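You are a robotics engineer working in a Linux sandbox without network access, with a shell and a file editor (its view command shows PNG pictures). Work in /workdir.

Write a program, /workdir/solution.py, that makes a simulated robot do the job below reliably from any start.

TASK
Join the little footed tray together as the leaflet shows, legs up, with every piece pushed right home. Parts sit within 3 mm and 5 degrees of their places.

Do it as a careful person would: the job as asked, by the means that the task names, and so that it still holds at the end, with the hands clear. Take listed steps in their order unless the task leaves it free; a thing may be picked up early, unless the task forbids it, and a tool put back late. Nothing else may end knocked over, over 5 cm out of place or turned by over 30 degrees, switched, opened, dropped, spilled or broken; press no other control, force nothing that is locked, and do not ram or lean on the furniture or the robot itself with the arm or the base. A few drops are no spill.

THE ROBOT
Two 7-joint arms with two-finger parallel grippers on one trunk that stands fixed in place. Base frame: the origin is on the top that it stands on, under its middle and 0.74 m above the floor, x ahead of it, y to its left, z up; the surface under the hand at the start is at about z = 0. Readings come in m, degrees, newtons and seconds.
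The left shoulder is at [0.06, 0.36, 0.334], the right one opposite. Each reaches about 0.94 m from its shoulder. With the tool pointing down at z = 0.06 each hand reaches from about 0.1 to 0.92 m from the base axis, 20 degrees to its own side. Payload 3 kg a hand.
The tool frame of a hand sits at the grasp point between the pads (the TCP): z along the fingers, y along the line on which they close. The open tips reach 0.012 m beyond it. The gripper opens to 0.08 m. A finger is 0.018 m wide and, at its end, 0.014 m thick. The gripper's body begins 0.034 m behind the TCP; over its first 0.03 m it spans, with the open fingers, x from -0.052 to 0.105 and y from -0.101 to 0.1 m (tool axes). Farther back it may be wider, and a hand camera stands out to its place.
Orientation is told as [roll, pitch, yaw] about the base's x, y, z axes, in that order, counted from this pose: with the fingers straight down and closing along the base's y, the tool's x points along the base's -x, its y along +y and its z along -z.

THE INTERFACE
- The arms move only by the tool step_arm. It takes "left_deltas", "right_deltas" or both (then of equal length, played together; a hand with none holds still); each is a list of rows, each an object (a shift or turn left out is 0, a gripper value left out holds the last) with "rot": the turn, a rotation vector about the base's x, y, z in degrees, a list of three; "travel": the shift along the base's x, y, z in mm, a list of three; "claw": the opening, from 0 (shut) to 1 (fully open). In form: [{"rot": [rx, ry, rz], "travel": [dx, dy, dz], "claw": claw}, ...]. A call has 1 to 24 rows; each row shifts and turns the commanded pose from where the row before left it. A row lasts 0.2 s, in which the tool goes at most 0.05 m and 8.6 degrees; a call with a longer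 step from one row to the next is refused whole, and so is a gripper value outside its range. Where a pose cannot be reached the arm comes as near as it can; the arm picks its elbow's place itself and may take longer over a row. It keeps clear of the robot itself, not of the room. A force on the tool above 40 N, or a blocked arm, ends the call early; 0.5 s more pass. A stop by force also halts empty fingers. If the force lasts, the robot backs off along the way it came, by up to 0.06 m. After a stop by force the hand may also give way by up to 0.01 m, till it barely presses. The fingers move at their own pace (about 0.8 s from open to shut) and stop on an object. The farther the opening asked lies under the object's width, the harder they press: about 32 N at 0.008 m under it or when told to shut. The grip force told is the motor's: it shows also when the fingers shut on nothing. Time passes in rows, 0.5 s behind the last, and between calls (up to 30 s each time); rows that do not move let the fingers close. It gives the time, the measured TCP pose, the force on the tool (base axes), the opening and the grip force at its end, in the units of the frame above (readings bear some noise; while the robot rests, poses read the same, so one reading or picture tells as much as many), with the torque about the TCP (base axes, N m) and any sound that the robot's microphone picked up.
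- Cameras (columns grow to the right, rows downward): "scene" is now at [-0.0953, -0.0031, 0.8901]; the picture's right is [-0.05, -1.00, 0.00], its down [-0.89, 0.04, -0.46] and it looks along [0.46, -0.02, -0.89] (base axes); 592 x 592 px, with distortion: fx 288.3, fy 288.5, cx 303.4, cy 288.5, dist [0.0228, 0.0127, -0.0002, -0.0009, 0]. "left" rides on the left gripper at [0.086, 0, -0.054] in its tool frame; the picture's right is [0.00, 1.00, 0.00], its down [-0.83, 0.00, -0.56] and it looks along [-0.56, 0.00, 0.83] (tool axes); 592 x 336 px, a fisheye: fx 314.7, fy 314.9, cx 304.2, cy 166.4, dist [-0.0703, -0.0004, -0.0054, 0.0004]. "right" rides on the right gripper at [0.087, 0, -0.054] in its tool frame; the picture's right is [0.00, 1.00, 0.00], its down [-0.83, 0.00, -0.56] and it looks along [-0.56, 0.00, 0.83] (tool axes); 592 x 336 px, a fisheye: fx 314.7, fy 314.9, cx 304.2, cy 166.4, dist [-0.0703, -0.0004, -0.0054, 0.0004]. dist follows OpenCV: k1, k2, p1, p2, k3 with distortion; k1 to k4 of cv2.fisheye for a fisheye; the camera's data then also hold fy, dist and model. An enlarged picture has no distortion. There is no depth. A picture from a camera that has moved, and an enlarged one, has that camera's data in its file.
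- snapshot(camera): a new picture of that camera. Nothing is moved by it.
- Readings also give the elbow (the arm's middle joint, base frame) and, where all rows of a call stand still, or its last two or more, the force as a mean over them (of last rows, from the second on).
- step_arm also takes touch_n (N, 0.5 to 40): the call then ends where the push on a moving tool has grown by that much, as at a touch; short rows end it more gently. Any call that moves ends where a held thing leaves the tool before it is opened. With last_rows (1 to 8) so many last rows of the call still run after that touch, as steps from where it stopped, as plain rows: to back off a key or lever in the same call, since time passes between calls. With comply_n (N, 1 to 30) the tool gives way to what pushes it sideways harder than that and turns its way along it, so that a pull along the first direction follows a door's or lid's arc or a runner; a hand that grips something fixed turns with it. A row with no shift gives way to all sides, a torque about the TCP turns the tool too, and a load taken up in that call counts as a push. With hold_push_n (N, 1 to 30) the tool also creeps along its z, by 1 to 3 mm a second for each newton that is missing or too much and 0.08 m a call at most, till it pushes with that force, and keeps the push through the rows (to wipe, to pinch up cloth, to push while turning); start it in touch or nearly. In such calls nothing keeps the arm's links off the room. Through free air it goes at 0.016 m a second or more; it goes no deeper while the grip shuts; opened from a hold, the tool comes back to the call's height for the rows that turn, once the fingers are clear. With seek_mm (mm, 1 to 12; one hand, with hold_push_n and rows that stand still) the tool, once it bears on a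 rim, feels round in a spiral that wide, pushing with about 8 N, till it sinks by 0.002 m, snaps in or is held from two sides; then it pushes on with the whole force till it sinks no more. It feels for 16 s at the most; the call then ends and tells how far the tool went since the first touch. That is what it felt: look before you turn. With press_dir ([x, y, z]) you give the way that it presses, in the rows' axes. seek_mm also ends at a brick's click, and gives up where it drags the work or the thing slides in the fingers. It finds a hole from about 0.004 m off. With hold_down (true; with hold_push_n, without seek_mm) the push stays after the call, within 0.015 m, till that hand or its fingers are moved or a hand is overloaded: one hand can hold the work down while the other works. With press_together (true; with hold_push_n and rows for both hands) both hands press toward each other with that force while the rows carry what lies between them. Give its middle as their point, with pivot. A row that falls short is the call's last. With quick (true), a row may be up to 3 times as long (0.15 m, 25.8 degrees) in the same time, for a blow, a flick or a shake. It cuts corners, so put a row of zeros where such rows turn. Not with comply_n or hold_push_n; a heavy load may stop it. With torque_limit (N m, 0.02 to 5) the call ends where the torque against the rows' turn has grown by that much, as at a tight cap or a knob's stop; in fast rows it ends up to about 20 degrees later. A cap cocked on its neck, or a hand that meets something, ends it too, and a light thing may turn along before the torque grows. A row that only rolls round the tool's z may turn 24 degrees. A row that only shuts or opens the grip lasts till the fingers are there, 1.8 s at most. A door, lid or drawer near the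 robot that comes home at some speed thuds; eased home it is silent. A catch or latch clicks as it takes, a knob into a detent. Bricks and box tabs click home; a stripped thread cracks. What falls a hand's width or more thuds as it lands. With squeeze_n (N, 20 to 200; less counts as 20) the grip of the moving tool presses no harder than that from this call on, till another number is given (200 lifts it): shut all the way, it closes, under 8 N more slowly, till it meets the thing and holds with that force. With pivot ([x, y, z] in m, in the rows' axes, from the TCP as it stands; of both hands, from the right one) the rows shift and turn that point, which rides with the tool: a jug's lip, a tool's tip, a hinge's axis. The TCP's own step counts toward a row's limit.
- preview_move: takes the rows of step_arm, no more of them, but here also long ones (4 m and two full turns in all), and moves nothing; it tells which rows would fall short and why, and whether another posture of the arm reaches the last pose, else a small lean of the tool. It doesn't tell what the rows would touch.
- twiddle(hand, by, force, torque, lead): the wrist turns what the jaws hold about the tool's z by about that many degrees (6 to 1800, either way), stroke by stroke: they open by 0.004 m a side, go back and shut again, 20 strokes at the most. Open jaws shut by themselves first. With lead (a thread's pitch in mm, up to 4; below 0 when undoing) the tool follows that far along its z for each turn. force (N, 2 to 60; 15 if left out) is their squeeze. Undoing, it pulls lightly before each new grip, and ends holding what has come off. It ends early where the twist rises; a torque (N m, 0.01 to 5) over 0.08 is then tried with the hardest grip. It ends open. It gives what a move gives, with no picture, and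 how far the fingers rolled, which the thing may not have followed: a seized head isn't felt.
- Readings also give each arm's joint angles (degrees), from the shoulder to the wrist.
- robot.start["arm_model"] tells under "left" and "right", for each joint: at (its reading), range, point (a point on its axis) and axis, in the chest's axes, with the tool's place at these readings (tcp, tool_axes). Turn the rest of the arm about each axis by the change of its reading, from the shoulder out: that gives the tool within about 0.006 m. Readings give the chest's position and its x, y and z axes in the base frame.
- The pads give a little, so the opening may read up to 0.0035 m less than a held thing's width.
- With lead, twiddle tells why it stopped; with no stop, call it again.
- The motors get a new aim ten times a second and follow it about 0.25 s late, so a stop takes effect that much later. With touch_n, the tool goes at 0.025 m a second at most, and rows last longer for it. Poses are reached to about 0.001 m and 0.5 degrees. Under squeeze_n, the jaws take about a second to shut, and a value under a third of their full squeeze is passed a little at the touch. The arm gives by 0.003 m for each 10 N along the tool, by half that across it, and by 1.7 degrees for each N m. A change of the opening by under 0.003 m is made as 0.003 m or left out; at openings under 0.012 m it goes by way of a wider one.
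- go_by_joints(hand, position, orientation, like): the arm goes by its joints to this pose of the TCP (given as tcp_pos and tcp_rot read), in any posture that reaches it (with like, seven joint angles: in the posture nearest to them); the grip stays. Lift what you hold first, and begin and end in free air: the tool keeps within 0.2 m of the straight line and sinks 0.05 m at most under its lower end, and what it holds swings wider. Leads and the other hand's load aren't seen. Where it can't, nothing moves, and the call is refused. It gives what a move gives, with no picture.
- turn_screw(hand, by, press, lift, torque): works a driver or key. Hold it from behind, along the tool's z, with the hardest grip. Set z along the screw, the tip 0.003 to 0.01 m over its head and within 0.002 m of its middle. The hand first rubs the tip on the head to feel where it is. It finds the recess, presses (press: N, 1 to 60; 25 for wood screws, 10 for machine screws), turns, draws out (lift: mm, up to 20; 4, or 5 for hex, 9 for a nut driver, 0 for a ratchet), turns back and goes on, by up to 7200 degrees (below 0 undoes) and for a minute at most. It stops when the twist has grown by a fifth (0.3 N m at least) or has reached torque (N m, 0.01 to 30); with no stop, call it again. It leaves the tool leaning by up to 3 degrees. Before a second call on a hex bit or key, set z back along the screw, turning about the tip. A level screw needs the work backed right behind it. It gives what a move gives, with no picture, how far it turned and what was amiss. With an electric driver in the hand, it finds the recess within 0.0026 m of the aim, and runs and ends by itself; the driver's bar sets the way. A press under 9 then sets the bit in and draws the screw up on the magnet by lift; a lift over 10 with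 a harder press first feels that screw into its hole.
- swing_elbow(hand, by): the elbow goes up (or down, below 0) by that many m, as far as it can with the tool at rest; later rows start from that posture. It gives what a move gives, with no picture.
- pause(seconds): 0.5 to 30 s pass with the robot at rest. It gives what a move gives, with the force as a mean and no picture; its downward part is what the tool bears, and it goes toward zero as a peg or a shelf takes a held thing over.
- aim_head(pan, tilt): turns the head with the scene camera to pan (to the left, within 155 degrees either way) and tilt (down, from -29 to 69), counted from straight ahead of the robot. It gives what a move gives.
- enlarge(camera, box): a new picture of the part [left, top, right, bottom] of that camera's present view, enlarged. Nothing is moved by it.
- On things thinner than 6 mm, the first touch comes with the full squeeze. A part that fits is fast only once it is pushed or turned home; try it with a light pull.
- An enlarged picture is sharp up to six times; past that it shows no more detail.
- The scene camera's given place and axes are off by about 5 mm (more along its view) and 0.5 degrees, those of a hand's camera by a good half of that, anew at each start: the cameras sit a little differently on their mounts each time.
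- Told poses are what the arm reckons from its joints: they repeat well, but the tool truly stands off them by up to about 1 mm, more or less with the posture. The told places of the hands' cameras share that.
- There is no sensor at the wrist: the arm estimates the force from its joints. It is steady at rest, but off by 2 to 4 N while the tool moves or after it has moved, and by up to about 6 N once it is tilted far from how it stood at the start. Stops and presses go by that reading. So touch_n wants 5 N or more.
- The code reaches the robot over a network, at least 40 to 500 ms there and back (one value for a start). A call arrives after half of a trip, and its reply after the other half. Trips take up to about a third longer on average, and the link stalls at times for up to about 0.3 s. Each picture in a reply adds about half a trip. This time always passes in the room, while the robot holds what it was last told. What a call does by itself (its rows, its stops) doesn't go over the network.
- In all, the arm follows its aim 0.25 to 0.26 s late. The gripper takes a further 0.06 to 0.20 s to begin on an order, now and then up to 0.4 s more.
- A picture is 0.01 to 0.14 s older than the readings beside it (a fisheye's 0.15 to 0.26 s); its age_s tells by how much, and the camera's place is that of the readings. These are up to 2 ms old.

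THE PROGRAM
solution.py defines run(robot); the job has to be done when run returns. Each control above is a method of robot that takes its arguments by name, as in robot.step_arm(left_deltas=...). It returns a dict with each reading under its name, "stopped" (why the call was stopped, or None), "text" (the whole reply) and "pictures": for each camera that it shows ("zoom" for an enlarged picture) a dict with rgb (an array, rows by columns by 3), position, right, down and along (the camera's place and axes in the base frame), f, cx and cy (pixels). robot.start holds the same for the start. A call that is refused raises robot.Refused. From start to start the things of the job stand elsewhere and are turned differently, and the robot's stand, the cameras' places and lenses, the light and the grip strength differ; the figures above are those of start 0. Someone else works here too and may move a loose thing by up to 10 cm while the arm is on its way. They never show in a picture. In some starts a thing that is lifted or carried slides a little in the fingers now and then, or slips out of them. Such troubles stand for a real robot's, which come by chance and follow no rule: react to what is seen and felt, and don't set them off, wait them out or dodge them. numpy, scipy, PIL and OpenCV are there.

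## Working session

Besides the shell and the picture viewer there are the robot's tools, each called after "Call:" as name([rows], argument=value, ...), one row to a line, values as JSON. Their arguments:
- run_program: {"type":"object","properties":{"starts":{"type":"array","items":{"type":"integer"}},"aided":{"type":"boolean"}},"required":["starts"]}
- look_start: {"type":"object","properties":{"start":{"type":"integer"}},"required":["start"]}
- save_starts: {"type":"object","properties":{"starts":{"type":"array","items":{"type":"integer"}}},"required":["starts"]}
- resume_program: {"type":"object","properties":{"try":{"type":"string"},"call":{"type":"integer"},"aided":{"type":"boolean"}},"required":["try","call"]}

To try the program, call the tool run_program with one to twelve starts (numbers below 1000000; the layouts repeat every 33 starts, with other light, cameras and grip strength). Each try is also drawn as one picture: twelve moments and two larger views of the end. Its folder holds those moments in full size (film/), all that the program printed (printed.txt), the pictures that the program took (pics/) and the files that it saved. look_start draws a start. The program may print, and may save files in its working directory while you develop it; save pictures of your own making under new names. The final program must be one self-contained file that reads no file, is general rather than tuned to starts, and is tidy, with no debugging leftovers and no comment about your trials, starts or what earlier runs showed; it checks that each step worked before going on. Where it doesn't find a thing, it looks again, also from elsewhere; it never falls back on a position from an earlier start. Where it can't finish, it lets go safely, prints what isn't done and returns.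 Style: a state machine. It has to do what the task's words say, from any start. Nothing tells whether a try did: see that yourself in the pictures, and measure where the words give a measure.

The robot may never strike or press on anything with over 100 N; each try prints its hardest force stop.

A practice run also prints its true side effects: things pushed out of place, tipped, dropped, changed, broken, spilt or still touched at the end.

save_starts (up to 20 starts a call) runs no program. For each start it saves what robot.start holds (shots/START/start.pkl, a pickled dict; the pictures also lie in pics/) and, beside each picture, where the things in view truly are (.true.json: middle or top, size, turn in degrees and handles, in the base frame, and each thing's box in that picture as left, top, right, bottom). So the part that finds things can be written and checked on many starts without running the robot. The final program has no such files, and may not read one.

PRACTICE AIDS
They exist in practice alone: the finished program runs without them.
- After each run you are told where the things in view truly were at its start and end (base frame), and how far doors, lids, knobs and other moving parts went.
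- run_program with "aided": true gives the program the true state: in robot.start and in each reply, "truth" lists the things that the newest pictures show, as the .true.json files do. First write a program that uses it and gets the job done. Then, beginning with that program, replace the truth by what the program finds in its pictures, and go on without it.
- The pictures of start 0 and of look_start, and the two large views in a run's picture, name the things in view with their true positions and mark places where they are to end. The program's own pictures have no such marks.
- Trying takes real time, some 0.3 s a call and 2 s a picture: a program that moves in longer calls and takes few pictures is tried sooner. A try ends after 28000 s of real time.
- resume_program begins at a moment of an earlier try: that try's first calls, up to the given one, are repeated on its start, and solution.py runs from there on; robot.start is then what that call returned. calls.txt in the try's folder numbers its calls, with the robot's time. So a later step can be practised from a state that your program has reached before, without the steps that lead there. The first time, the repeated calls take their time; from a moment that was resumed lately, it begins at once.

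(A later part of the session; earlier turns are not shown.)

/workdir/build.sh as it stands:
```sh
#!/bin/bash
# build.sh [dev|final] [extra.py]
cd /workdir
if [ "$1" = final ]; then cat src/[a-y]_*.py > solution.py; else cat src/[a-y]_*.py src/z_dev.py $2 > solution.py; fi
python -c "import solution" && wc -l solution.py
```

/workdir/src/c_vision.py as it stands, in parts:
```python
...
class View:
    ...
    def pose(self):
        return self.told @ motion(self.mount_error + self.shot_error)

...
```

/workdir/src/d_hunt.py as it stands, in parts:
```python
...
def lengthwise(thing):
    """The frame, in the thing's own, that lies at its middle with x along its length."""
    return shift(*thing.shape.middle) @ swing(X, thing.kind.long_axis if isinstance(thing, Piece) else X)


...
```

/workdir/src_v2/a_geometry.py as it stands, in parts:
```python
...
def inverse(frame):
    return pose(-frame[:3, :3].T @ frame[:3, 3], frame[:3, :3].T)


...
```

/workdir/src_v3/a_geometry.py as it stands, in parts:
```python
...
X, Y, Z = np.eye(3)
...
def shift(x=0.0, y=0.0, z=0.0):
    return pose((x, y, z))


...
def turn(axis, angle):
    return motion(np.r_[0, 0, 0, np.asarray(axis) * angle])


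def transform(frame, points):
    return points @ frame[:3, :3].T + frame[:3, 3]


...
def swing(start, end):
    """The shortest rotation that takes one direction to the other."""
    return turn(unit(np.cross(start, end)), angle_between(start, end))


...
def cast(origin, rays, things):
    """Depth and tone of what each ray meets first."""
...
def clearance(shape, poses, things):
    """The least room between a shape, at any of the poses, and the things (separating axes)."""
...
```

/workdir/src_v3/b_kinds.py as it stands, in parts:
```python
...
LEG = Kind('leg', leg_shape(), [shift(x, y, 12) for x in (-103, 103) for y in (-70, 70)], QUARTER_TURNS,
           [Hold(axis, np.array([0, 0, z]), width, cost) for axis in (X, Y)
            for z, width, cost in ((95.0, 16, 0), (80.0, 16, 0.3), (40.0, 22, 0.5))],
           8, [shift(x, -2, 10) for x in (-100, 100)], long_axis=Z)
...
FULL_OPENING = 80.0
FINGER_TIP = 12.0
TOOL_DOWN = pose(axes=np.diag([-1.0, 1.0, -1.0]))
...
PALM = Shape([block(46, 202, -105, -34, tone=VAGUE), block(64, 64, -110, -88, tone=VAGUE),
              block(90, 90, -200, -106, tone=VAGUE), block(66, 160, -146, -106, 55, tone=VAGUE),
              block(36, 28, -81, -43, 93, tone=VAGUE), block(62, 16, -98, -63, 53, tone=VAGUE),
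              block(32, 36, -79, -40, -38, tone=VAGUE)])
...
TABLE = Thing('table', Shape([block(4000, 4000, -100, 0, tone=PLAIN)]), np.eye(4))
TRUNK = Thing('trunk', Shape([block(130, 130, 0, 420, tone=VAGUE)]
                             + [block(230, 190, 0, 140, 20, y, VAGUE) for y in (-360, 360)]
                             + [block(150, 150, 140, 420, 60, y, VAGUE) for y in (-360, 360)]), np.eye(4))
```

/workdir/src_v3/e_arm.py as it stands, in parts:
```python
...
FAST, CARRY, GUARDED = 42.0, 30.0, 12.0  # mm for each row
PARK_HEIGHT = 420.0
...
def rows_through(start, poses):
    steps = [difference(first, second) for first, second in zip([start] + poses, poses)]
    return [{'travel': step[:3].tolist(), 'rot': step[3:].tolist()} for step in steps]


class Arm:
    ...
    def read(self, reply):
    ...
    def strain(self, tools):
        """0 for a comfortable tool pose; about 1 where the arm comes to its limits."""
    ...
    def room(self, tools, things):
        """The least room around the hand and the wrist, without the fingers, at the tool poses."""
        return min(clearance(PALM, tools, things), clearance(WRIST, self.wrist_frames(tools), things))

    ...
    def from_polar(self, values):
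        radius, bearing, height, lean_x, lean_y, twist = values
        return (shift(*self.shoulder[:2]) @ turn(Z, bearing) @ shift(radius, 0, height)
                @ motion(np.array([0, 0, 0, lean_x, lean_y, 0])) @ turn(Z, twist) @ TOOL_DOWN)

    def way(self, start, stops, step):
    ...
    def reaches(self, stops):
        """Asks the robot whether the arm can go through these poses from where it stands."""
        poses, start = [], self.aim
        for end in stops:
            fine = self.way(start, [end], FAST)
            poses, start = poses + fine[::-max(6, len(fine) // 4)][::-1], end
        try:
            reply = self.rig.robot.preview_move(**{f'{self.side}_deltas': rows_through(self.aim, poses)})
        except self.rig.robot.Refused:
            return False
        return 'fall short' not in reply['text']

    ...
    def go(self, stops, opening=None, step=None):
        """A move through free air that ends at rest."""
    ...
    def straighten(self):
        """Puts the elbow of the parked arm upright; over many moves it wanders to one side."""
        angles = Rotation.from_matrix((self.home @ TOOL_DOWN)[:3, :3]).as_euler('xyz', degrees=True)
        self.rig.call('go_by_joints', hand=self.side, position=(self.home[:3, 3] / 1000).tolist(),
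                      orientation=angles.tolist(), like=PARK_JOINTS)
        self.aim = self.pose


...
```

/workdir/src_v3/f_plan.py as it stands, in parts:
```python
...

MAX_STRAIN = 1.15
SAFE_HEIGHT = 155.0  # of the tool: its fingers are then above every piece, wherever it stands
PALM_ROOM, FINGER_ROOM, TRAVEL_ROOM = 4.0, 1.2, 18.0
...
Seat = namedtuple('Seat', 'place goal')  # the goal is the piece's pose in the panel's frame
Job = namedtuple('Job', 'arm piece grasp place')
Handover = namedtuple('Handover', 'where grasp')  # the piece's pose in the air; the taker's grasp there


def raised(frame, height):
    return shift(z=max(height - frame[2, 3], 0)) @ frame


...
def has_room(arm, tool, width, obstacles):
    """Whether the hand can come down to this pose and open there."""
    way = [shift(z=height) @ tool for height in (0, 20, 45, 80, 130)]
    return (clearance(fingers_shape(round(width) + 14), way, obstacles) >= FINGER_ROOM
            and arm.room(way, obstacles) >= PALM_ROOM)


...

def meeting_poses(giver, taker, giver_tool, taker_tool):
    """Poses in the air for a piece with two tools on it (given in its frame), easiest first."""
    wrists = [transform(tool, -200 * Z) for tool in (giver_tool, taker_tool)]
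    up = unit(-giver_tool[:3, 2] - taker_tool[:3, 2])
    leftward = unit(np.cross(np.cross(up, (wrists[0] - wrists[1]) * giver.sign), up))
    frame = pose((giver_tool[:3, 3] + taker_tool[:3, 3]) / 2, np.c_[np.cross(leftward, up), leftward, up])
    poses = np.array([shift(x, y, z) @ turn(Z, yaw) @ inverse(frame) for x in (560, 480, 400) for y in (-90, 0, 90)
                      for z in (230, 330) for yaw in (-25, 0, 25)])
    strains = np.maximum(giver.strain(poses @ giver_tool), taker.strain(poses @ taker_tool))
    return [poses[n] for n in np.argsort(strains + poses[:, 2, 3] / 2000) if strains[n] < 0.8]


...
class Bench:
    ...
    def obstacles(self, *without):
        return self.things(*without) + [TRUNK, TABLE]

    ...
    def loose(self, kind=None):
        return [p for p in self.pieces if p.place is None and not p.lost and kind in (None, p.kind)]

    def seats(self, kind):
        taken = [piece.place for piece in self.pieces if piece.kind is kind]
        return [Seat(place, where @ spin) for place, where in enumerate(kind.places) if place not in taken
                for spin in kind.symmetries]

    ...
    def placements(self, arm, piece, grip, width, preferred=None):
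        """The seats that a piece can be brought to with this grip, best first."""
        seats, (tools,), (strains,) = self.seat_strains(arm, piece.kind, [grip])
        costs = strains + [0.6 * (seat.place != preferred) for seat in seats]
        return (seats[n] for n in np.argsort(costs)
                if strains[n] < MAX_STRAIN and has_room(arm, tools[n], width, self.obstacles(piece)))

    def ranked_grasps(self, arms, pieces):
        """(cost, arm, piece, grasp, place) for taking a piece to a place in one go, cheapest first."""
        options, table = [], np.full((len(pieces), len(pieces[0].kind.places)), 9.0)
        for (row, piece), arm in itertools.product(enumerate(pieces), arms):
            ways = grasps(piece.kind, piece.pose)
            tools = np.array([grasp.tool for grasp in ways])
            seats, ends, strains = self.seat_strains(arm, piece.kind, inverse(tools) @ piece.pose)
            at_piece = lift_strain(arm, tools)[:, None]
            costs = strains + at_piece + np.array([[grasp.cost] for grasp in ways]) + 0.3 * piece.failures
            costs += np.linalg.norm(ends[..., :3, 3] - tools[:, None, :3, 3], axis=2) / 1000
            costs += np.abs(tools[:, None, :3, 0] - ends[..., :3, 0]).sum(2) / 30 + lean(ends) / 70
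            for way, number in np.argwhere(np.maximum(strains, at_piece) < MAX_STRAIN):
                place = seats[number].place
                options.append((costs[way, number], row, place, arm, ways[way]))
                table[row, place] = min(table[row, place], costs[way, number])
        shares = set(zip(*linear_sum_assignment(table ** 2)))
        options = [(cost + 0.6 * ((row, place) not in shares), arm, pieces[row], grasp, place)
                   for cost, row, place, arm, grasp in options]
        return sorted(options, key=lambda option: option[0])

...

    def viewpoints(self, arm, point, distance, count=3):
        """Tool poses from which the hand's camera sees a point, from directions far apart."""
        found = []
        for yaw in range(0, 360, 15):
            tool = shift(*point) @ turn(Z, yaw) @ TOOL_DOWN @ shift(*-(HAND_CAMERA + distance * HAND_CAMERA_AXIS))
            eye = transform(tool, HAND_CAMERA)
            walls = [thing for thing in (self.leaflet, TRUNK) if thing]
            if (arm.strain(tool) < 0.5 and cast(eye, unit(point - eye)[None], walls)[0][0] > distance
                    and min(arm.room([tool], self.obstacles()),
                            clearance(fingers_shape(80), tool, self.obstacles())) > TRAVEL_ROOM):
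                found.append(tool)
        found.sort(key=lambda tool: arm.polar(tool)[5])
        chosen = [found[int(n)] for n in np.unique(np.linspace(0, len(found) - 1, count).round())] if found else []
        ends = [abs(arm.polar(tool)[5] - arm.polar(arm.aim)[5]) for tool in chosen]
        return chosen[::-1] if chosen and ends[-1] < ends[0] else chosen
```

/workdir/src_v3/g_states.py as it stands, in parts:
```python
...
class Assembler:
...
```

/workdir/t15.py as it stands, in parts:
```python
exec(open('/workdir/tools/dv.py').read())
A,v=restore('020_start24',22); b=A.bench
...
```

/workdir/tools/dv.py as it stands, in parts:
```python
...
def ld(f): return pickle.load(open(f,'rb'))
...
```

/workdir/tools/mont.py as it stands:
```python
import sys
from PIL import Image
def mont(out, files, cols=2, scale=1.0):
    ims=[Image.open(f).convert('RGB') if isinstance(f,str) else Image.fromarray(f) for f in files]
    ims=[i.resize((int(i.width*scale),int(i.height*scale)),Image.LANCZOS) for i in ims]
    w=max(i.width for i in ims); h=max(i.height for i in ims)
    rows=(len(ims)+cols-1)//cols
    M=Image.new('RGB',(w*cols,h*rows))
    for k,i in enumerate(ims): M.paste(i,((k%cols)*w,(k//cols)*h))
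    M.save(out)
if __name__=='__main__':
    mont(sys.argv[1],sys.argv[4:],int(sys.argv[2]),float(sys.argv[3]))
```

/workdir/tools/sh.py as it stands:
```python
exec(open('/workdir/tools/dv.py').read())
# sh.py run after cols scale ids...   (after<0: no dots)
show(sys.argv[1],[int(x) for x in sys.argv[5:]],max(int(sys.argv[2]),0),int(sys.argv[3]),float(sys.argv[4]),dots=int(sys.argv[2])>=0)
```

```bash
cd /workdir; sed -n '535,640p' runs/020_start6/log.txt | grep -v "^      off" | cut -c1-190
```

```text
    r [501.9  42.6 151.8] [  -0.2    1.6 -179.9] F[-0.2  0.  -0.4] gap 21.3 j[-12  39  58] 
    r [501.7  43.6 136. ] [  -0.2    1.4 -179.9] F[-0.7  0.5  1.5] gap 21.3 j[-11  41  57] 
   height left 0.4
[press] t=612 cpu=30 
[release] t=613 cpu=30 
    r [501.1  43.8 168.7] [  -0.3    1.3 -179.9] F[-1.2  0.5 -1.2] gap 35.2 j[-14  38  61] 
   pic 70 right
   track panel 13 q 0.65 [-0.2  0.   0.3 -0.1  0.1  0. ] sd 0.8
   track panel 13 q 0.67 [-0.4 -0.   0.2 -0.1  0.2  0. ] sd 5.0
   pic 71 scene
   track foot runner 1 q 0.79 [-0.   0.  -0.2  0.  -0.  -0.1] sd 0.8
   track foot runner 1 q 0.81 [-0.1 -0.  -1.6  0.7 -0.9 -0.1] sd 3.0
   misfit foot runner xy 0.1 z 0.2..0.2
Joined a foot runner.
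[choose] t=620 cpu=30 
[inspect] t=620 cpu=30 
    straighten right [-57.4, -23.5, -0.5, 130.0, -0.1, 73.3, 0.2] None
   pic 72 right
   pic 73 right
   pic 74 right
   track panel 13 q 0.66 [ 0.5  0.6 -0.1  0.1  0.1  0.1] sd 0.8
   track panel 13 q 0.66 [ 0.5  0.6 -0.1  0.1  0.2  0.1] sd 5.0
   track long apron 1 q 0.49 [ 0.   0.4 -0.6  0.  -0.  -0. ] sd 0.8
   track long apron 1 q 0.49 [ 0.   0.4 -0.2  1.4 -0.  -0.1] sd 3.0
   hunt long apron q 0.29 [435.  -58.1  42.2] [-7.8  4.5 89.3] 2.2s
   misfit long apron xy 0.5 z -0.6..-0.6
   track short apron 1 q 0.74 [ 0.2 -0.4 -0.7 -0.   0.   0. ] sd 0.8
   track short apron 1 q 0.74 [ 0.2 -0.5 -0.7 -0.4  0.3  0.1] sd 3.0
   misfit short apron xy 0.5 z -0.7..-0.6
   track stretcher 1 q 0.71 [ 0.  -0.2 -0.4 -0.   0.  -0. ] sd 0.8
   track stretcher 1 q 0.71 [ 0.  -0.3 -0.4 -0.6  0.  -0.1] sd 3.0
   misfit stretcher xy 0.3 z -0.4..-0.4
   track long apron 1 q 0.55 [-0.2  1.4  1.8  0.   0.  -0. ] sd 0.8
   track long apron 1 q 0.55 [-0.5  1.6  1.7  1.6  0.6 -0.4] sd 3.0
   hunt long apron q 0.56 [575.5 -62.3  53.2] [ 11.1   2.1 -90.6] 2.3s
   misfit long apron xy 1.4 z 1.8..1.9
   track short apron 1 q 0.63 [0.4 0.  0.1 0.  0.  0.1] sd 0.8
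   track short apron 1 q 0.64 [0.4 0.6 0.  2.4 0.1 0.3] sd 3.0
   misfit short apron xy 0.5 z 0.0..0.1
   track stretcher 1 q 0.70 [ 0.2  0.  -0.2 -0.   0.  -0.1] sd 0.8
   track stretcher 1 q 0.70 [ 0.2 -0.  -0.2 -0.4  0.1 -0.1] sd 3.0
   misfit stretcher xy 0.3 z -0.2..-0.2
   track foot runner 1 q 0.71 [-0.2 -0.  -0.2 -0.  -0.  -0. ] sd 0.8
   track foot runner 1 q 0.71 [-0.2 -0.  -0.2 -0.1 -0.1 -0. ] sd 3.0
   misfit foot runner xy 0.3 z 0.1..0.2
   track foot runner 1 q 0.81 [-0.   0.2  0.3  0.   0.1  0.1] sd 0.8
   track foot runner 1 q 0.81 [0.  0.2 0.3 0.1 0.1 0.1] sd 3.0
   misfit foot runner xy 0.3 z 0.2..0.4
[choose] t=652 cpu=38 
Setback: no hand can take a long apron.
[recover] t=668 cpu=42 
[search] t=668 cpu=42 
   pic 75 right
   pic 76 right
   pic 77 right
   track panel 12 q 0.67 [-0.2  0.2  0.3  0.1  0.2  0. ] sd 0.8
   track panel 12 q 0.67 [-0.2  0.2  0.3  0.1  0.2  0. ] sd 5.0
   track long apron 1 q 0.75 [ 0.2  0.3  0.3  0.   0.  -0. ] sd 0.8
   track long apron 1 q 0.74 [ 0.2 -0.2  0.8  0.6  0.6  0.5] sd 3.0
   misfit long apron xy 0.4 z 0.2..0.4
   track short apron 1 q 0.72 [ 0.  -0.5 -1.  -0.   0.   0.1] sd 0.8
   track short apron 1 q 0.72 [ 0.1 -0.6 -1.  -0.7 -0.1  0.3] sd 3.0
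   misfit short apron xy 0.6 z -1.0..-1.0
   track stretcher 1 q 0.71 [-0.  -0.2  0.1 -0.  -0.  -0. ] sd 0.8
   track stretcher 1 q 0.71 [-0.  -0.2  0.1 -0.3 -0.1 -0. ] sd 3.0
   misfit stretcher xy 0.3 z 0.1..0.1
   track long apron 1 q 0.47 [ 1.1 -1.7 -0.1  0.  -0.  -0. ] sd 0.8
   track long apron 1 q 0.46 [ 1.3 -1.7  0.1  0.9 -0.3 -0.2] sd 3.0
   hunt long apron q 0.00 [589.9 -58.4  33.1] [ 0.2 -0.1 90. ] 2.2s
   misfit long apron xy 0.9 z 1.4..1.5
   track short apron 1 q 0.67 [ 0.2  0.1 -0.6 -0.   0.   0.1] sd 0.8
   track short apron 1 q 0.67 [ 0.2 -0.2 -0.8 -1.   0.3  0.3] sd 3.0
   misfit short apron xy 0.3 z -0.7..-0.6
   track stretcher 1 q 0.68 [ 0.2  0.2  0.3 -0.   0.  -0.1] sd 0.8
   track stretcher 1 q 0.68 [ 0.1  0.2  0.3 -0.5  0.1 -0.1] sd 3.0
   misfit stretcher xy 0.4 z 0.2..0.4
   track foot runner 1 q 0.76 [-0.2  0.2  0.1 -0.  -0.1 -0. ] sd 0.8
   track foot runner 1 q 0.76 [-0.1  0.2  0.1 -0.6 -0.2 -0. ] sd 3.0
   misfit foot runner xy 0.3 z -0.2..0.1
   track foot runner 1 q 0.75 [-0.   0.3  0.   0.   0.1  0.1] sd 0.8
   track foot runner 1 q 0.76 [0.  0.3 0.  0.2 0.2 0.1] sd 3.0
   misfit foot runner xy 0.3 z -0.1..0.1
[choose] t=692 cpu=47 
[inspect] t=692 cpu=47 
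    straighten right [-57.3, -23.4, -0.6, 129.9, -0.2, 73.5, 0.0] None
   pic 78 right
   pic 79 right
   pic 80 right
   track panel 13 q 0.66 [ 0.1 -0.2 -0.1  0.   0.2 -0. ] sd 0.8
   track panel 13 q 0.66 [ 0.  -0.2 -0.1  0.   0.2 -0. ] sd 5.0
   track long apron 1 q 0.47 [ 0.2  0.5 -0.4  0.   0.  -0. ] sd 0.8
   track long apron 1 q 0.47 [ 0.4  0.4 -0.   1.4 -0.1 -0.1] sd 3.0
   hunt long apron q 0.16 [307.2 -43.6  30.8] [-173.8    2.8   84.1] 2.3s
   misfit long apron xy 0.5 z -0.4..-0.4
   track short apron 1 q 0.75 [ 0.2 -0.5 -0.8 -0.   0.   0.1] sd 0.8
   track short apron 1 q 0.74 [ 0.2 -0.6 -0.8 -0.4  0.2  0.2] sd 3.0
   misfit short apron xy 0.6 z -0.8..-0.7
   track stretcher 1 q 0.71 [ 0.1 -0.3 -0.3 -0.   0.  -0. ] sd 0.8
   track stretcher 1 q 0.70 [ 0.1 -0.3 -0.3 -0.5  0.  -0.1] sd 3.0
   misfit stretcher xy 0.3 z -0.3..-0.3
   track long apron 1 q 0.58 [ 0.5  0.3  0.4  0.  -0.   0. ] sd 0.8
   track long apron 1 q 0.54 [-0.3  1.9  2.9 -0.1  1.3 -0.8] sd 3.0
   misfit long apron xy 0.6 z 0.4..0.4
```

```bash
cd /workdir; sed -n '300,345p' runs/020_start15/log.txt | grep -v "^      off" | cut -c1-190; python tools/sh.py 020_start15 2 2 1.2 39 40
```

```text
   track leg 1 q 0.75 [ -0.9   0.2  25.7   0.3 -29.7  -0.2] sd 7.5
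   track leg 1 q 0.73 [  4.    0.3  15.8   0.3 -28.6  -0.1] sd 7.5
   track leg 1 q 0.27 [ 7.   1.6  4.4  0.3 -0.1  0.4] sd 7.5
   track leg 1 q 0.35 [-6.3 -0.5  1.4 -0.  -6.8 -0.1] sd 7.5
   track leg 1 q 0.39 [-8.  -0.2 23.8  0.2 -8.1 -0.4] sd 7.5
   track leg 1 q 0.39 [-6.3 -0.2 11.9  0.3 -8.  -0.4] sd 7.5
   track leg 1 q 0.34 [-7.6  0.1  7.6  0.   6.6  0. ] sd 7.5
   track leg 1 q 0.28 [-3.7  0.2 11.8  0.1 -4.4 -0. ] sd 7.5
   track leg 1 q 0.20 [ -3.7  -0.2  15.6   0.  -19.6   0.3] sd 7.5
   track leg 1 q 0.28 [ -8.3  -0.7  18.2   0.2 -27.4  -0.7] sd 7.5
[carry] t=410 cpu=25 
[line_up] t=415 cpu=25 
   pic 41 left
   track panel 6 q 0.78 [ 0.1  0.1 -0.1 -0.1 -0.   0.1] sd 0.8
   track panel 6 q 0.79 [ 0.2  0.  -0.2 -0.1 -0.1  0.1] sd 5.0
   pic 42 scene
   track leg 1 q 0.74 [-0.1  0.1  0.1 -0.  -0.  -0. ] sd 0.5
   track leg 1 q 0.74 [ 0.1  0.1 -0.5  0.   0.1  0. ] sd 5.0
[insert] t=416 cpu=26 
    l [651.  123.  160.8] [ 0.   0.1 -3.6] F[-0.6  0.8  0.2] gap 9.4 j[-8 32 33] 
    l [650.8 123.  152.6] [ 0.   0.1 -3.6] F[-0.1  1.3  0.4] gap 9.4 j[-8 32 33] 
    l [648.6 120.5 143.2] [ 0.   0.1 -3.6] F[-0.7  1.2 -0.2] gap 9.4 j[-8 33 32] 
    l [648.5 120.5 143.2] [ 0.   0.1 -3.6] F[-0.7  1.1 -0.2] gap 9.4 j[-8 33 32] 
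    l [649.7 120.6 134.6] [ 0.   0.1 -3.6] F[-0.4  2.5  7.7] gap 9.4 j[-8 35 33] 
   height left 1.9
[press] t=425 cpu=26 
[release] t=427 cpu=26 
    l [650.4 121.1 166.2] [-0.1 -0.  -3.6] F[0.4 1.  0.2] gap 23.3 j[-9 31 34] 
   pic 43 left
   track panel 7 q 0.78 [-0.2 -0.2  0.  -0.2 -0.1 -0. ] sd 0.8
   track panel 7 q 0.79 [-0.2 -0.2  0.1 -0.2 -0.2 -0. ] sd 5.0
   pic 44 scene
   track leg 1 q 0.76 [-0.2  0.1  0.   0.   0.  -0. ] sd 0.8
   track leg 1 q 0.76 [-0.5  0.1  0.   0.3  0.1 -0.3] sd 3.0
   misfit leg xy 0.1 z -0.2..-0.2
Joined a leg.
[choose] t=435 cpu=26 
[approach] t=443 cpu=26 right leg cost 0.00 open 36 place 3
   pic 45 right
   track leg 1 q 0.77 [-0.2  0.5 -0.1  0.  -0.   0. ] sd 0.8
   track leg 1 q 0.77 [-0.2  0.6 -0.2  0.  -0.   0.1] sd 5.0
```

View /workdir/view/a.png

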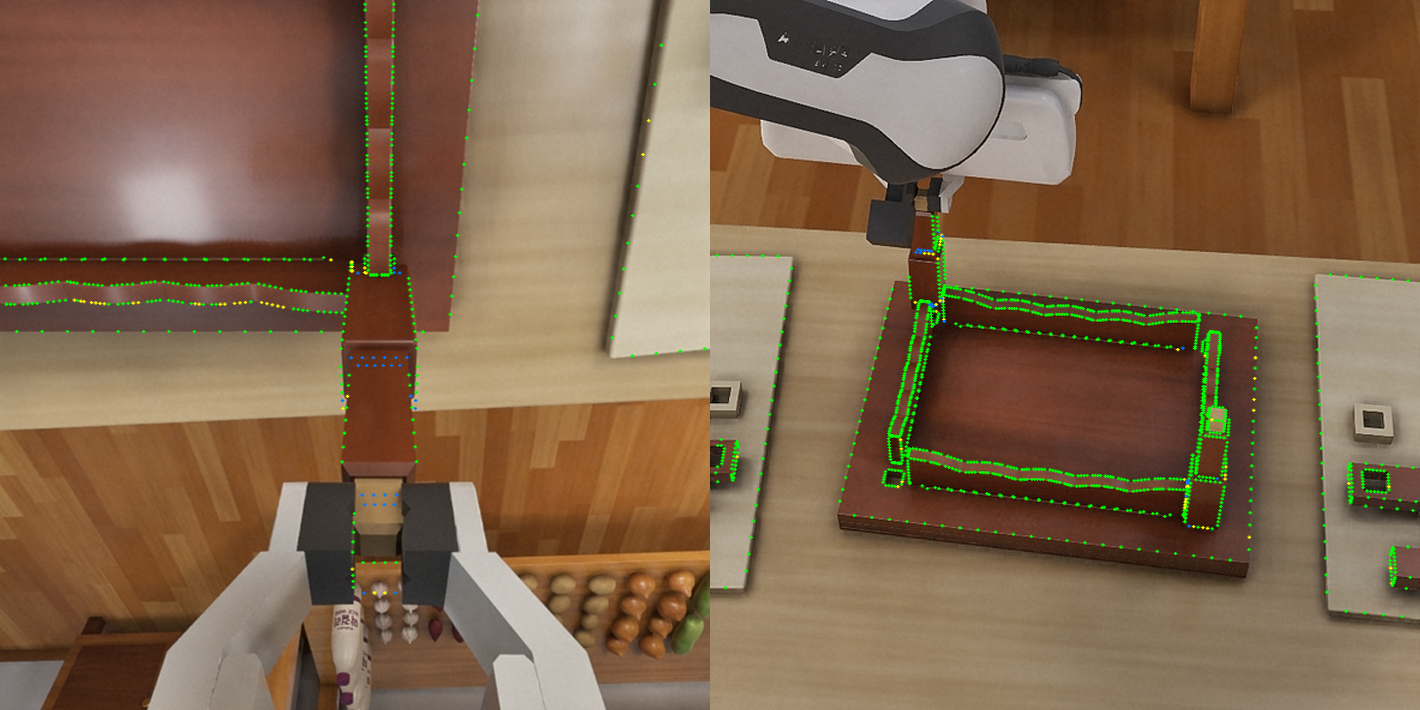

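```bash
cd /workdir; cat > /tmp/e1.py <<'E'

def run(robot):
    A = Assembler(robot); rng = np.random.default_rng(1); res = []
    for arm in A.rig.arms: arm.go([raised(arm.aim, PARK_HEIGHT), arm.home], FULL_OPENING); arm.straighten()
    arm = A.rig.arms[0]
    for n in range(1500):
        near = n % 2
        r = rng.uniform(140, 400) if near else rng.uniform(300, 900)
        l = rng.choice([0, 15, 30, 45, 58, 75, 90]); d = rng.uniform(0, 2 * np.pi)
        v = [r, rng.uniform(-60, 50), rng.choice([30, 100, 160, 240]), l * np.cos(d), l * np.sin(d), rng.uniform(-225, 135)]
        tool = arm.from_polar(v)
        if clearance(PALM, tool, [TABLE, TRUNK]) < 0: continue
        poses, start = [], arm.aim
        for end in [raised(tool, 260), tool]:
            fine = arm.way(start, [end], FAST)
            poses, start = poses + fine[::-max(4, len(fine) // 8)][::-1], end
        try: text = robot.preview_move(left_deltas=rows_through(arm.aim, poses))['text']
        except robot.Refused as e: text = 'REF ' + str(e)
        res.append((v, tool, len(poses), text, float(arm.strain(tool))))
    pickle.dump(res, open('res.pkl', 'wb'))
E
./build.sh dev /tmp/e1.py
```

```text
1892 solution.py
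```

Call:
run_program(starts=[24])

```text
start 24: the program ran to its end; ended at 216 s after 1143 calls; force stops 0; side effects: none; picture: runs/021_start24/film.png
truly, at the start (base frame, m): footed tray panel middle [0.271, 0.226, 0.01], turned 87.0 degrees; square leg middle [0.268, 0.03, 0.07], turned 91.0 degrees; square leg middle [0.261, 0.45, 0.07], turned 82.0 degrees; square leg middle [0.273, -0.17, 0.07], turned 91.0 degrees; square leg middle [0.288, 0.648, 0.07], turned 82.0 degrees; long apron middle [0.324, -0.069, 0.028], turned 91.0 degrees; short apron middle [0.381, -0.068, 0.028], turned 91.0 degrees; long stretcher middle [0.214, -0.072, 0.022], turned 91.0 degrees; foot runner middle [0.156, -0.193, 0.017], turned -97.0 degrees; long apron middle [0.327, 0.542, 0.028], turned 82.0 degrees; short apron middle [0.384, 0.534, 0.028], turned 82.0 degrees; long stretcher middle [0.218, 0.557, 0.022], turned 82.0 degrees; foot runner middle [0.154, 0.582, 0.023], turned 94.0 degrees; second footed tray board middle [0.273, 0.549, 0.009], turned 82.0 degrees; first footed tray board middle [0.269, -0.07, 0.009], turned 91.0 degrees
truly, at the end (base frame, m): footed tray panel middle [0.271, 0.226, 0.01], turned 87.0 degrees; square leg middle [0.268, 0.03, 0.07], turned 91.0 degrees; square leg middle [0.261, 0.45, 0.07], turned 82.0 degrees; square leg middle [0.273, -0.17, 0.07], turned 91.0 degrees; square leg middle [0.288, 0.648, 0.07], turned 82.0 degrees; long apron middle [0.324, -0.069, 0.028], turned 91.0 degrees; short apron middle [0.381, -0.068, 0.028], turned 91.0 degrees; long stretcher middle [0.214, -0.072, 0.022], turned 91.0 degrees; foot runner middle [0.156, -0.193, 0.017], turned -97.0 degrees; long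 apron middle [0.327, 0.542, 0.028], turned 82.0 degrees; short apron middle [0.384, 0.534, 0.028], turned 82.0 degrees; long stretcher middle [0.218, 0.557, 0.022], turned 82.0 degrees; foot runner middle [0.154, 0.582, 0.023], turned 94.0 degrees
```

```bash
cd /workdir; cat > t16.py <<'E'
exec(open('/workdir/tools/dv.py').read())
import re
res=ld('/workdir/runs/021_start24/res.pkl'); print(len(res))
c=Counter(re.sub(r'[-\d.]+','#',r[3])[:260] for r in res)
for k,n in c.most_common(14): print(n,k)
ok=np.array(['fall short' not in r[3] and not r[3].startswith('REF') for r in res]); s=np.array([r[4] for r in res]); V=np.array([r[0] for r in res])
for a,b in zip([0,.1,.3,.6,.9,1.15,1.5,2,3,5],[.1,.3,.6,.9,1.15,1.5,2,3,5,99]):
    m=(s>=a)&(s<b); print(a,b,m.sum(),'ok %.2f'%ok[m].mean(),'near %.2f (%d)'%(ok[m&(V[:,0]<400)].mean(),(m&(V[:,0]<400)).sum()),'far %.2f'%ok[m&(V[:,0]>=400)].mean())
E
python t16.py
```

```text
1138
853 every row is in reach
28 left hand would fall short: row #, #, #, # (row #: the arm is stretched; short by # m and # degrees; no clear posture reaches the last pose from here)
26 left hand would fall short: row #, # (row #: the arm would meet the robot's body; short by # m and # degrees; another posture of the arm reaches the last pose)
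25 left hand would fall short: row #, #, # (row #: the arm is stretched; short by # m and # degrees; no clear posture reaches the last pose from here)
24 left hand would fall short: row #, # (row #: the arm is stretched; short by # m and # degrees; no clear posture reaches the last pose from here; it does with the tool turned by [#, #, #] degrees about the base axes)
21 left hand would fall short: row # (row #: the arm would meet the robot's body; short by # m and # degrees; another posture of the arm reaches the last pose)
17 left hand would fall short: row #, # (row #: the arm is stretched; short by # m and # degrees; no clear posture reaches the last pose from here)
14 left hand would fall short: row #, #, #, #, # (row #: the arm is stretched; short by # m and # degrees; no clear posture reaches the last pose from here)
14 left hand would fall short: row #, # (row #: the arm would meet the robot's body; short by # m and # degrees; no clear posture reaches the last pose from here; it does with the tool turned by [#, #, #] degrees about the base axes)
13 left hand would fall short: row #, # (row #: joint #, # at its end (# is at the shoulder); short by # m and # degrees; another posture of the arm reaches the last pose)
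13 left hand would fall short: row # (row #: joint #, # at its end (# is at the shoulder); short by # m and # degrees; another posture of the arm reaches the last pose)
9 left hand would fall short: row #, #, # (row #: joint #, # at its end (# is at the shoulder); short by # m and # degrees; another posture of the arm reaches the last pose)
7 left hand would fall short: row # (row #: joint #, # at its end (# is at the shoulder); short by # m and # degrees; no clear posture reaches the last pose from here; it does with the tool turned by [#, #, #] degrees about the base axes)
7 left hand would fall short: row #, #, # (row #: joint # at its end (# is at the shoulder); short by # m and # degrees; another posture of the arm reaches the last pose)
0 0.1 135 ok 1.00 near 1.00 (25) far 1.00
0.1 0.3 111 ok 1.00 near 1.00 (52) far 1.00
0.3 0.6 158 ok 1.00 near 1.00 (81) far 1.00
0.6 0.9 115 ok 1.00 near 1.00 (66) far 1.00
0.9 1.15 70 ok 1.00 near 1.00 (45) far 1.00
1.15 1.5 73 ok 0.89 near 0.97 (39) far 0.79
1.5 2 114 ok 0.79 near 0.88 (74) far 0.62
2 3 158 ok 0.55 near 0.59 (116) far 0.45
3 5 140 ok 0.16 near 0.21 (96) far 0.05
5 99 64 ok 0.00 near 0.00 (24) far 0.00
```

```bash
cd /workdir; cat > t17.py <<'E'
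import re,sys,glob,collections,numpy as np
rows=collections.defaultdict(list)
for f in sorted(sum((glob.glob('/workdir/runs/%s*/log.txt'%r) for r in sys.argv[1:]),[])):
    L=open(f).read().split('\n'); name=None; offs=[]
    for l in L:
        m=re.match(r'\[approach\].* (left|right) (.*) cost',l)
        if m: name=m.group(2); side=m.group(1); n=0
        if l.startswith('[insert]'): offs=[]
        m=re.match(r'      off (\[.*\]) view (-?\d+)',l)
        if m: offs.append(eval(m.group(1))); view=int(m.group(2))
        m=re.match(r'   height left (.*)',l)
        if m:
            n+=1; rows[name].append((f.split('/')[-2][4:],side[0],n,float(m.group(1)),offs,view))
for k,v in rows.items():
    first=[r for r in v if r[2]==1]
    print(k,len(first),'first-try misses',sum(r[3]>4 for r in first),'max tries',max(r[2] for r in v))
    for r in v:
        if r[3]>4 or r[2]>1: print('    ',r[:4],'view',r[5],np.round(r[4][-2],1)[[0,1,3,4,5]],'->',np.round(r[4][-1],1))
E
python t17.py 020; cat tools/mc.py
```

```text
long apron 14 first-try misses 0 max tries 1
short apron 12 first-try misses 3 max tries 6
     ('start1', 'l', 1, 5.5) view -12 [ 0.2 -0.2 -0.  -0.   0.3] -> [ 0.1 -0.1  5.4 -0.2 -0.1  0.3]
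     ('start1', 'l', 2, 7.3) view -12 [ 1.  -0.2  0.1  0.1  0. ] -> [ 1.2 -0.2  7.3  0.1  0.1  0. ]
     ('start1', 'l', 3, -0.2) view -12 [-1.5  0.   0.   0.1  0. ] -> [-0.6  0.3 -0.2  0.2  0.3  0. ]
     ('start1', 'r', 1, 6.5) view -12 [ 0.2 -0.1 -0.1 -0.1 -0. ] -> [ 0.  -0.6  6.5 -0.1 -0.1  0.1]
     ('start1', 'r', 2, 7.2) view -12 [ 1.5 -0.2 -0.1 -0.  -0.1] -> [ 1.5 -0.1  7.2 -0.1 -0.   0. ]
     ('start1', 'r', 3, 6.7) view -12 [-0.8 -0.2 -0.1 -0.1 -0.2] -> [-0.5  0.3  6.7 -0.1 -0.1 -0. ]
     ('start1', 'r', 4, 6.9) view -12 [-0.1 -0.2 -0.1 -0.1 -0.2] -> [ 0.8 -0.4  6.9 -0.1 -0.1 -0.2]
     ('start1', 'r', 5, 7.8) view -12 [ 0.3  1.1 -0.1 -0.1 -0.2] -> [ 0.6  1.6  7.8 -0.1 -0.1 -0.1]
     ('start1', 'r', 6, -0.4) view -12 [-0.4 -1.1 -0.  -0.1  0.4] -> [ 0.5 -0.7 -0.4  0.1 -0.1  0.3]
     ('start10', 'l', 1, 7.3) view -93 [ 0.  -0.6  0.2 -0.1  0.2] -> [-0.1 -0.8  7.3  0.1 -0.2  0. ]
     ('start10', 'l', 2, 7.7) view -94 [-0.4 -0.9  0.1 -0.2  0.1] -> [-0.1 -1.7  7.7 -0.3 -0.2 -0.1]
     ('start10', 'l', 3, 0.3) view -94 [ 0.   1.6  0.2 -0.2 -0.1] -> [ 0.4  0.7  0.3  0.1 -0.2 -0.1]
leg 24 first-try misses 1 max tries 2
     ('start1', 'r', 1, 6.6) view -13 [-0.4 -0.2 -0.1  0.1 -0.4] -> [ 0.6 -0.   6.6 -0.1  0.1 -0.3]
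     ('start1', 'r', 2, 0.1) view 168 [-0.6  0.1 -0.1 -0.2  0.1] -> [-0.5  0.3  0.1 -0.1 -0.1  0.1]
stretcher 11 first-try misses 0 max tries 1
foot runner 10 first-try misses 0 max tries 1
# mc.py first last : random drop poses -> which plan
import sys
src=open('/workdir/t4.py').read().split("if __name__")[0]; exec(src)
def rest(b,piece,xy,rng):
    ob=[t for t in b.obstacles(piece) if t is not TRUNK]; model=lengthwise(piece); yaw=rng.uniform(0,360)
    def at(z,r,p): return shift(xy[0],xy[1],z)@turn(Z,yaw)@turn(Y,p)@turn(X,r)@inverse(model)
    ob=[t for t in ob if t is TABLE or np.linalg.norm(t.middle[:2]-xy)<330]
    def height(r,p):
        z=175.0
        for _ in range(40):
            c=clearance(piece.shape,at(z,r,p),ob)
            if c<0.15: break
            z-=c
        return z
    r=rng.choice([90,-90]) if 'apron' in piece.name else rng.choice([0,0,0,90]) ; p=0.0; z=height(r,p)
    if z<45 or rng.random()<1:
        for step in (16,8,8,4,4,2,1):
            for dr,dp in ((0,1),(0,-1),(2,0),(-2,0)):
                while abs(p+dp*step)<60:
                    z2=height(r+dr*step,p+dp*step)
                    if z2<z-0.05: z,r,p=z2,r+dr*step,p+dp*step
                    else: break
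    return at(z,r,p)
def stage(n,k):
    A=Assembler(FakeRobot(n)); A.bench=b=truth_bench(n)
    for _ in range(k):
        kind=b.next_kind(); s=b.seats(kind)[0]; p=b.loose(kind)[0]; p.place=s.place; p.pose=b.panel.pose@s.goal
    return A,b
def classify(A,b,p):
    arms=A.rig.arms; j=next(b.jobs(arms,[p]),None)
    if not j: return 'NONE',j
    grip=inverse(j.grasp.tool)@j.piece.pose; w=j.grasp.hold.width
    if j.piece is p and any(b.placements(j.arm,p,grip,w)): return 'direct',j
    if j.piece is p and any(b.handovers(j.arm,arms[j.arm is arms[0]],p,grip,w)): return 'handover',j
    return ('setdown' if any(True for _ in b.free_spots(j.arm,j.piece,grip,w)) else 'NOSPOT'),j
def case(i):
    rng=np.random.default_rng(i); n=int(rng.choice([0,2,3,4,5,6,7,8,9,11,12,13,16,17,18,19,22,25,26,27]))
    k=int(rng.integers(12)); A,b=stage(n,k); kind=b.next_kind(); p=b.loose(kind)[0]
    end=transform(b.panel.pose@b.seats(kind)[0].goal,p.shape.middle); xy=(p.middle+(end-p.middle)*rng.uniform(0,1))[:2]+rng.normal(0,35,2)
    return A,b,p,xy,rng,n,k
if __name__=='__main__':
  import os
  os.makedirs('/tmp/mc',exist_ok=True)
  for i in range(int(sys.argv[1]),int(sys.argv[2])):
    try: A,b,p,xy,rng,n,k=case(i)
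    except Exception as e: continue
    f='/tmp/mc/%d.npy'%i
    if not os.path.exists(f): np.save(f,rest(b,p,xy,rng))
    p.pose=np.load(f); t=time.time()
    c,j=classify(A,b,p); L=p.pose@lengthwise(p)
    print(i,c,p.name.replace(' ','_'),'n',n,'k',k,'z %.0f slope %.0f'%(p.middle[2],90-angle_between(L[:3,0],Z)),'stray' if p in b.strays() else '-','%.1fs'%(time.time()-t),flush=True)
```

```bash
cd /workdir; python - <<'E'
p='/workdir/src/f_plan.py'; s=open(p).read()
def rep(a,b):
    global s
    assert s.count(a)==1,(s.count(a),a); s=s.replace(a,b)
rep('''MAX_STRAIN = 1.15
''','''EASY_STRAIN, MAX_STRAIN = 1.3, 3.0
''')
rep('''Job = namedtuple('Job', 'arm piece grasp place')
Handover = namedtuple('Handover', 'where grasp')  # the piece's pose in the air; the taker's grasp there
''','''Job = namedtuple('Job', 'arm piece grasp target place', defaults=(None, None))  # the target is a tool pose
Handover = namedtuple('Handover', 'where grasp')  # the piece's pose in the air; the taker's grasp there
CELL = 5.0
GRID = np.stack(np.meshgrid(np.arange(0, 1000, CELL), np.arange(-900, 900, CELL), indexing='ij'), -1)
DICE = np.random.default_rng(0)
''')
i=s.index('def meeting_poses')
s=s[:i]+'''def grip_of(job):
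    """The piece's pose in the tool's frame, once it is grasped."""
    return inverse(job.grasp.tool) @ job.piece.pose


def hesitation(piece):
    """A random cost that grows with the failures at a piece, so that other ways get their turn."""
    return piece.failures * DICE.uniform(0.1, 0.5)


def on_grid(values, points):
    """The values of a map over GRID under the points."""
    cells = np.clip(np.round((points[..., :2] - GRID[0, 0]) / CELL).astype(int), 0, np.array(values.shape) - 1)
    return values[cells[..., 0], cells[..., 1]]


def rest_poses(piece):
    """The piece levelled on the ground at the origin: rolled onto its nearest face, and not rolled."""
    length = piece.pose[:3, :3] @ piece.kind.long_axis
    upright = piece.kind is LEG and abs(length[2]) > 0.9
    level = swing(length, length * ([0, 0, 1] if upright else [1, 1, 0])) @ piece.pose
    face = level[:3, np.abs(level[2, :3]).argmax()]
    for where in (swing(face, face * Z) @ level, level):
        corners = transform(where, piece.shape.corners)
        yield shift(*-corners.mean(0)[:2], -corners[:, 2].min()) @ where


def fingertip_poses(piece):
    """Tool poses that set the shut fingertips on top of a piece, the most central and upright first."""
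    frame, length = piece.pose @ lengthwise(piece), np.ptp(piece.shape.corners, axis=0).max()
    for share, pitch, yaw in itertools.product((0, -0.2, 0.2, -0.35, 0.35), (0, -25, 25), range(0, 360, 30)):
        above = transform(frame, share * length * X) + 200 * Z
        top = above - cast(above, -Z[None], [piece])[0][0] * Z
        if np.isfinite(top).all():
            yield shift(*top) @ turn(Z, yaw) @ TOOL_DOWN @ turn(Y, pitch) @ shift(9 * np.sign(pitch), 0, -FINGER_TIP)


'''+s[i:]
rep('''        return (seats[n] for n in np.argsort(costs)
                if strains[n] < MAX_STRAIN and has_room(arm, tools[n], width, self.obstacles(piece)))
''','''        others = [other for other in self.loose() if other is not piece]
        return ((seats[n], tools[n]) for n in np.argsort(costs)
                if strains[n] < MAX_STRAIN and has_room(arm, tools[n], width, self.obstacles(piece))
                and clearance(piece.shape, [shift(z=z) @ tools[n] @ grip for z in (0, 30, 60)], others) > 2)
''')
rep('''"""The seats that a piece can be brought to with this grip, best first."""''','''"""The seats that a piece can be brought to with this grip, with the tool's pose there, best first."""''')
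rep('''    def ranked_grasps(self, arms, pieces):
        """(cost, arm, piece, grasp, place) for taking a piece to a place in one go, cheapest first."""''','''    def ranked_jobs(self, arms, pieces, limit):
        """Jobs that take a piece to a place in one go, cheapest first, whether or not there is room."""''')
rep('''np.array([[grasp.cost] for grasp in ways]) + 0.3 * piece.failures''','''np.array([[grasp.cost + hesitation(piece)] for grasp in ways])''')
rep('''np.argwhere(np.maximum(strains, at_piece) < MAX_STRAIN)''','''np.argwhere(np.maximum(strains, at_piece) < limit)''')
i=s.index("        options = [(cost + 0.6 * ((row, place) not in shares)"); j=s.index("    def viewpoints")
s=s[:i]+'''        options.sort(key=lambda option: option[0] + 0.6 * (option[1:3] not in shares))
        return list({(arm, id(grasp)): Job(arm, pieces[row], grasp, place=place)
                     for _, row, place, arm, grasp in options[::-1] + options[:0]}.values())

'''+s[j:]
open(p,'w').write(s)
E
grep -n "ranked_jobs" -A24 src/f_plan.py | tail -30
```

```text
223:    def ranked_jobs(self, arms, pieces, limit):
224-        """Jobs that take a piece to a place in one go, cheapest first, whether or not there is room."""
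225-        options, table = [], np.full((len(pieces), len(pieces[0].kind.places)), 9.0)
226-        for (row, piece), arm in itertools.product(enumerate(pieces), arms):
227-            ways = grasps(piece.kind, piece.pose)
228-            tools = np.array([grasp.tool for grasp in ways])
229-            seats, ends, strains = self.seat_strains(arm, piece.kind, inverse(tools) @ piece.pose)
230-            at_piece = lift_strain(arm, tools)[:, None]
231-            costs = strains + at_piece + np.array([[grasp.cost + hesitation(piece)] for grasp in ways])
232-            costs += np.linalg.norm(ends[..., :3, 3] - tools[:, None, :3, 3], axis=2) / 1000
233-            costs += np.abs(tools[:, None, :3, 0] - ends[..., :3, 0]).sum(2) / 30 + lean(ends) / 70
234-            for way, number in np.argwhere(np.maximum(strains, at_piece) < limit):
235-                place = seats[number].place
236-                options.append((costs[way, number], row, place, arm, ways[way]))
237-                table[row, place] = min(table[row, place], costs[way, number])
238-        shares = set(zip(*linear_sum_assignment(table ** 2)))
239-        options.sort(key=lambda option: option[0] + 0.6 * (option[1:3] not in shares))
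240-        return list({(arm, id(grasp)): Job(arm, pieces[row], grasp, place=place)
241-                     for _, row, place, arm, grasp in options[::-1] + options[:0]}.values())
242-
243-    def viewpoints(self, arm, point, distance, count=3):
244-        """Tool poses from which the hand's camera sees a point, from directions far apart."""
245-        found = []
246-        for yaw in range(0, 360, 15):
247-            tool = shift(*point) @ turn(Z, yaw) @ TOOL_DOWN @ shift(*-(HAND_CAMERA + distance * HAND_CAMERA_AXIS))
```

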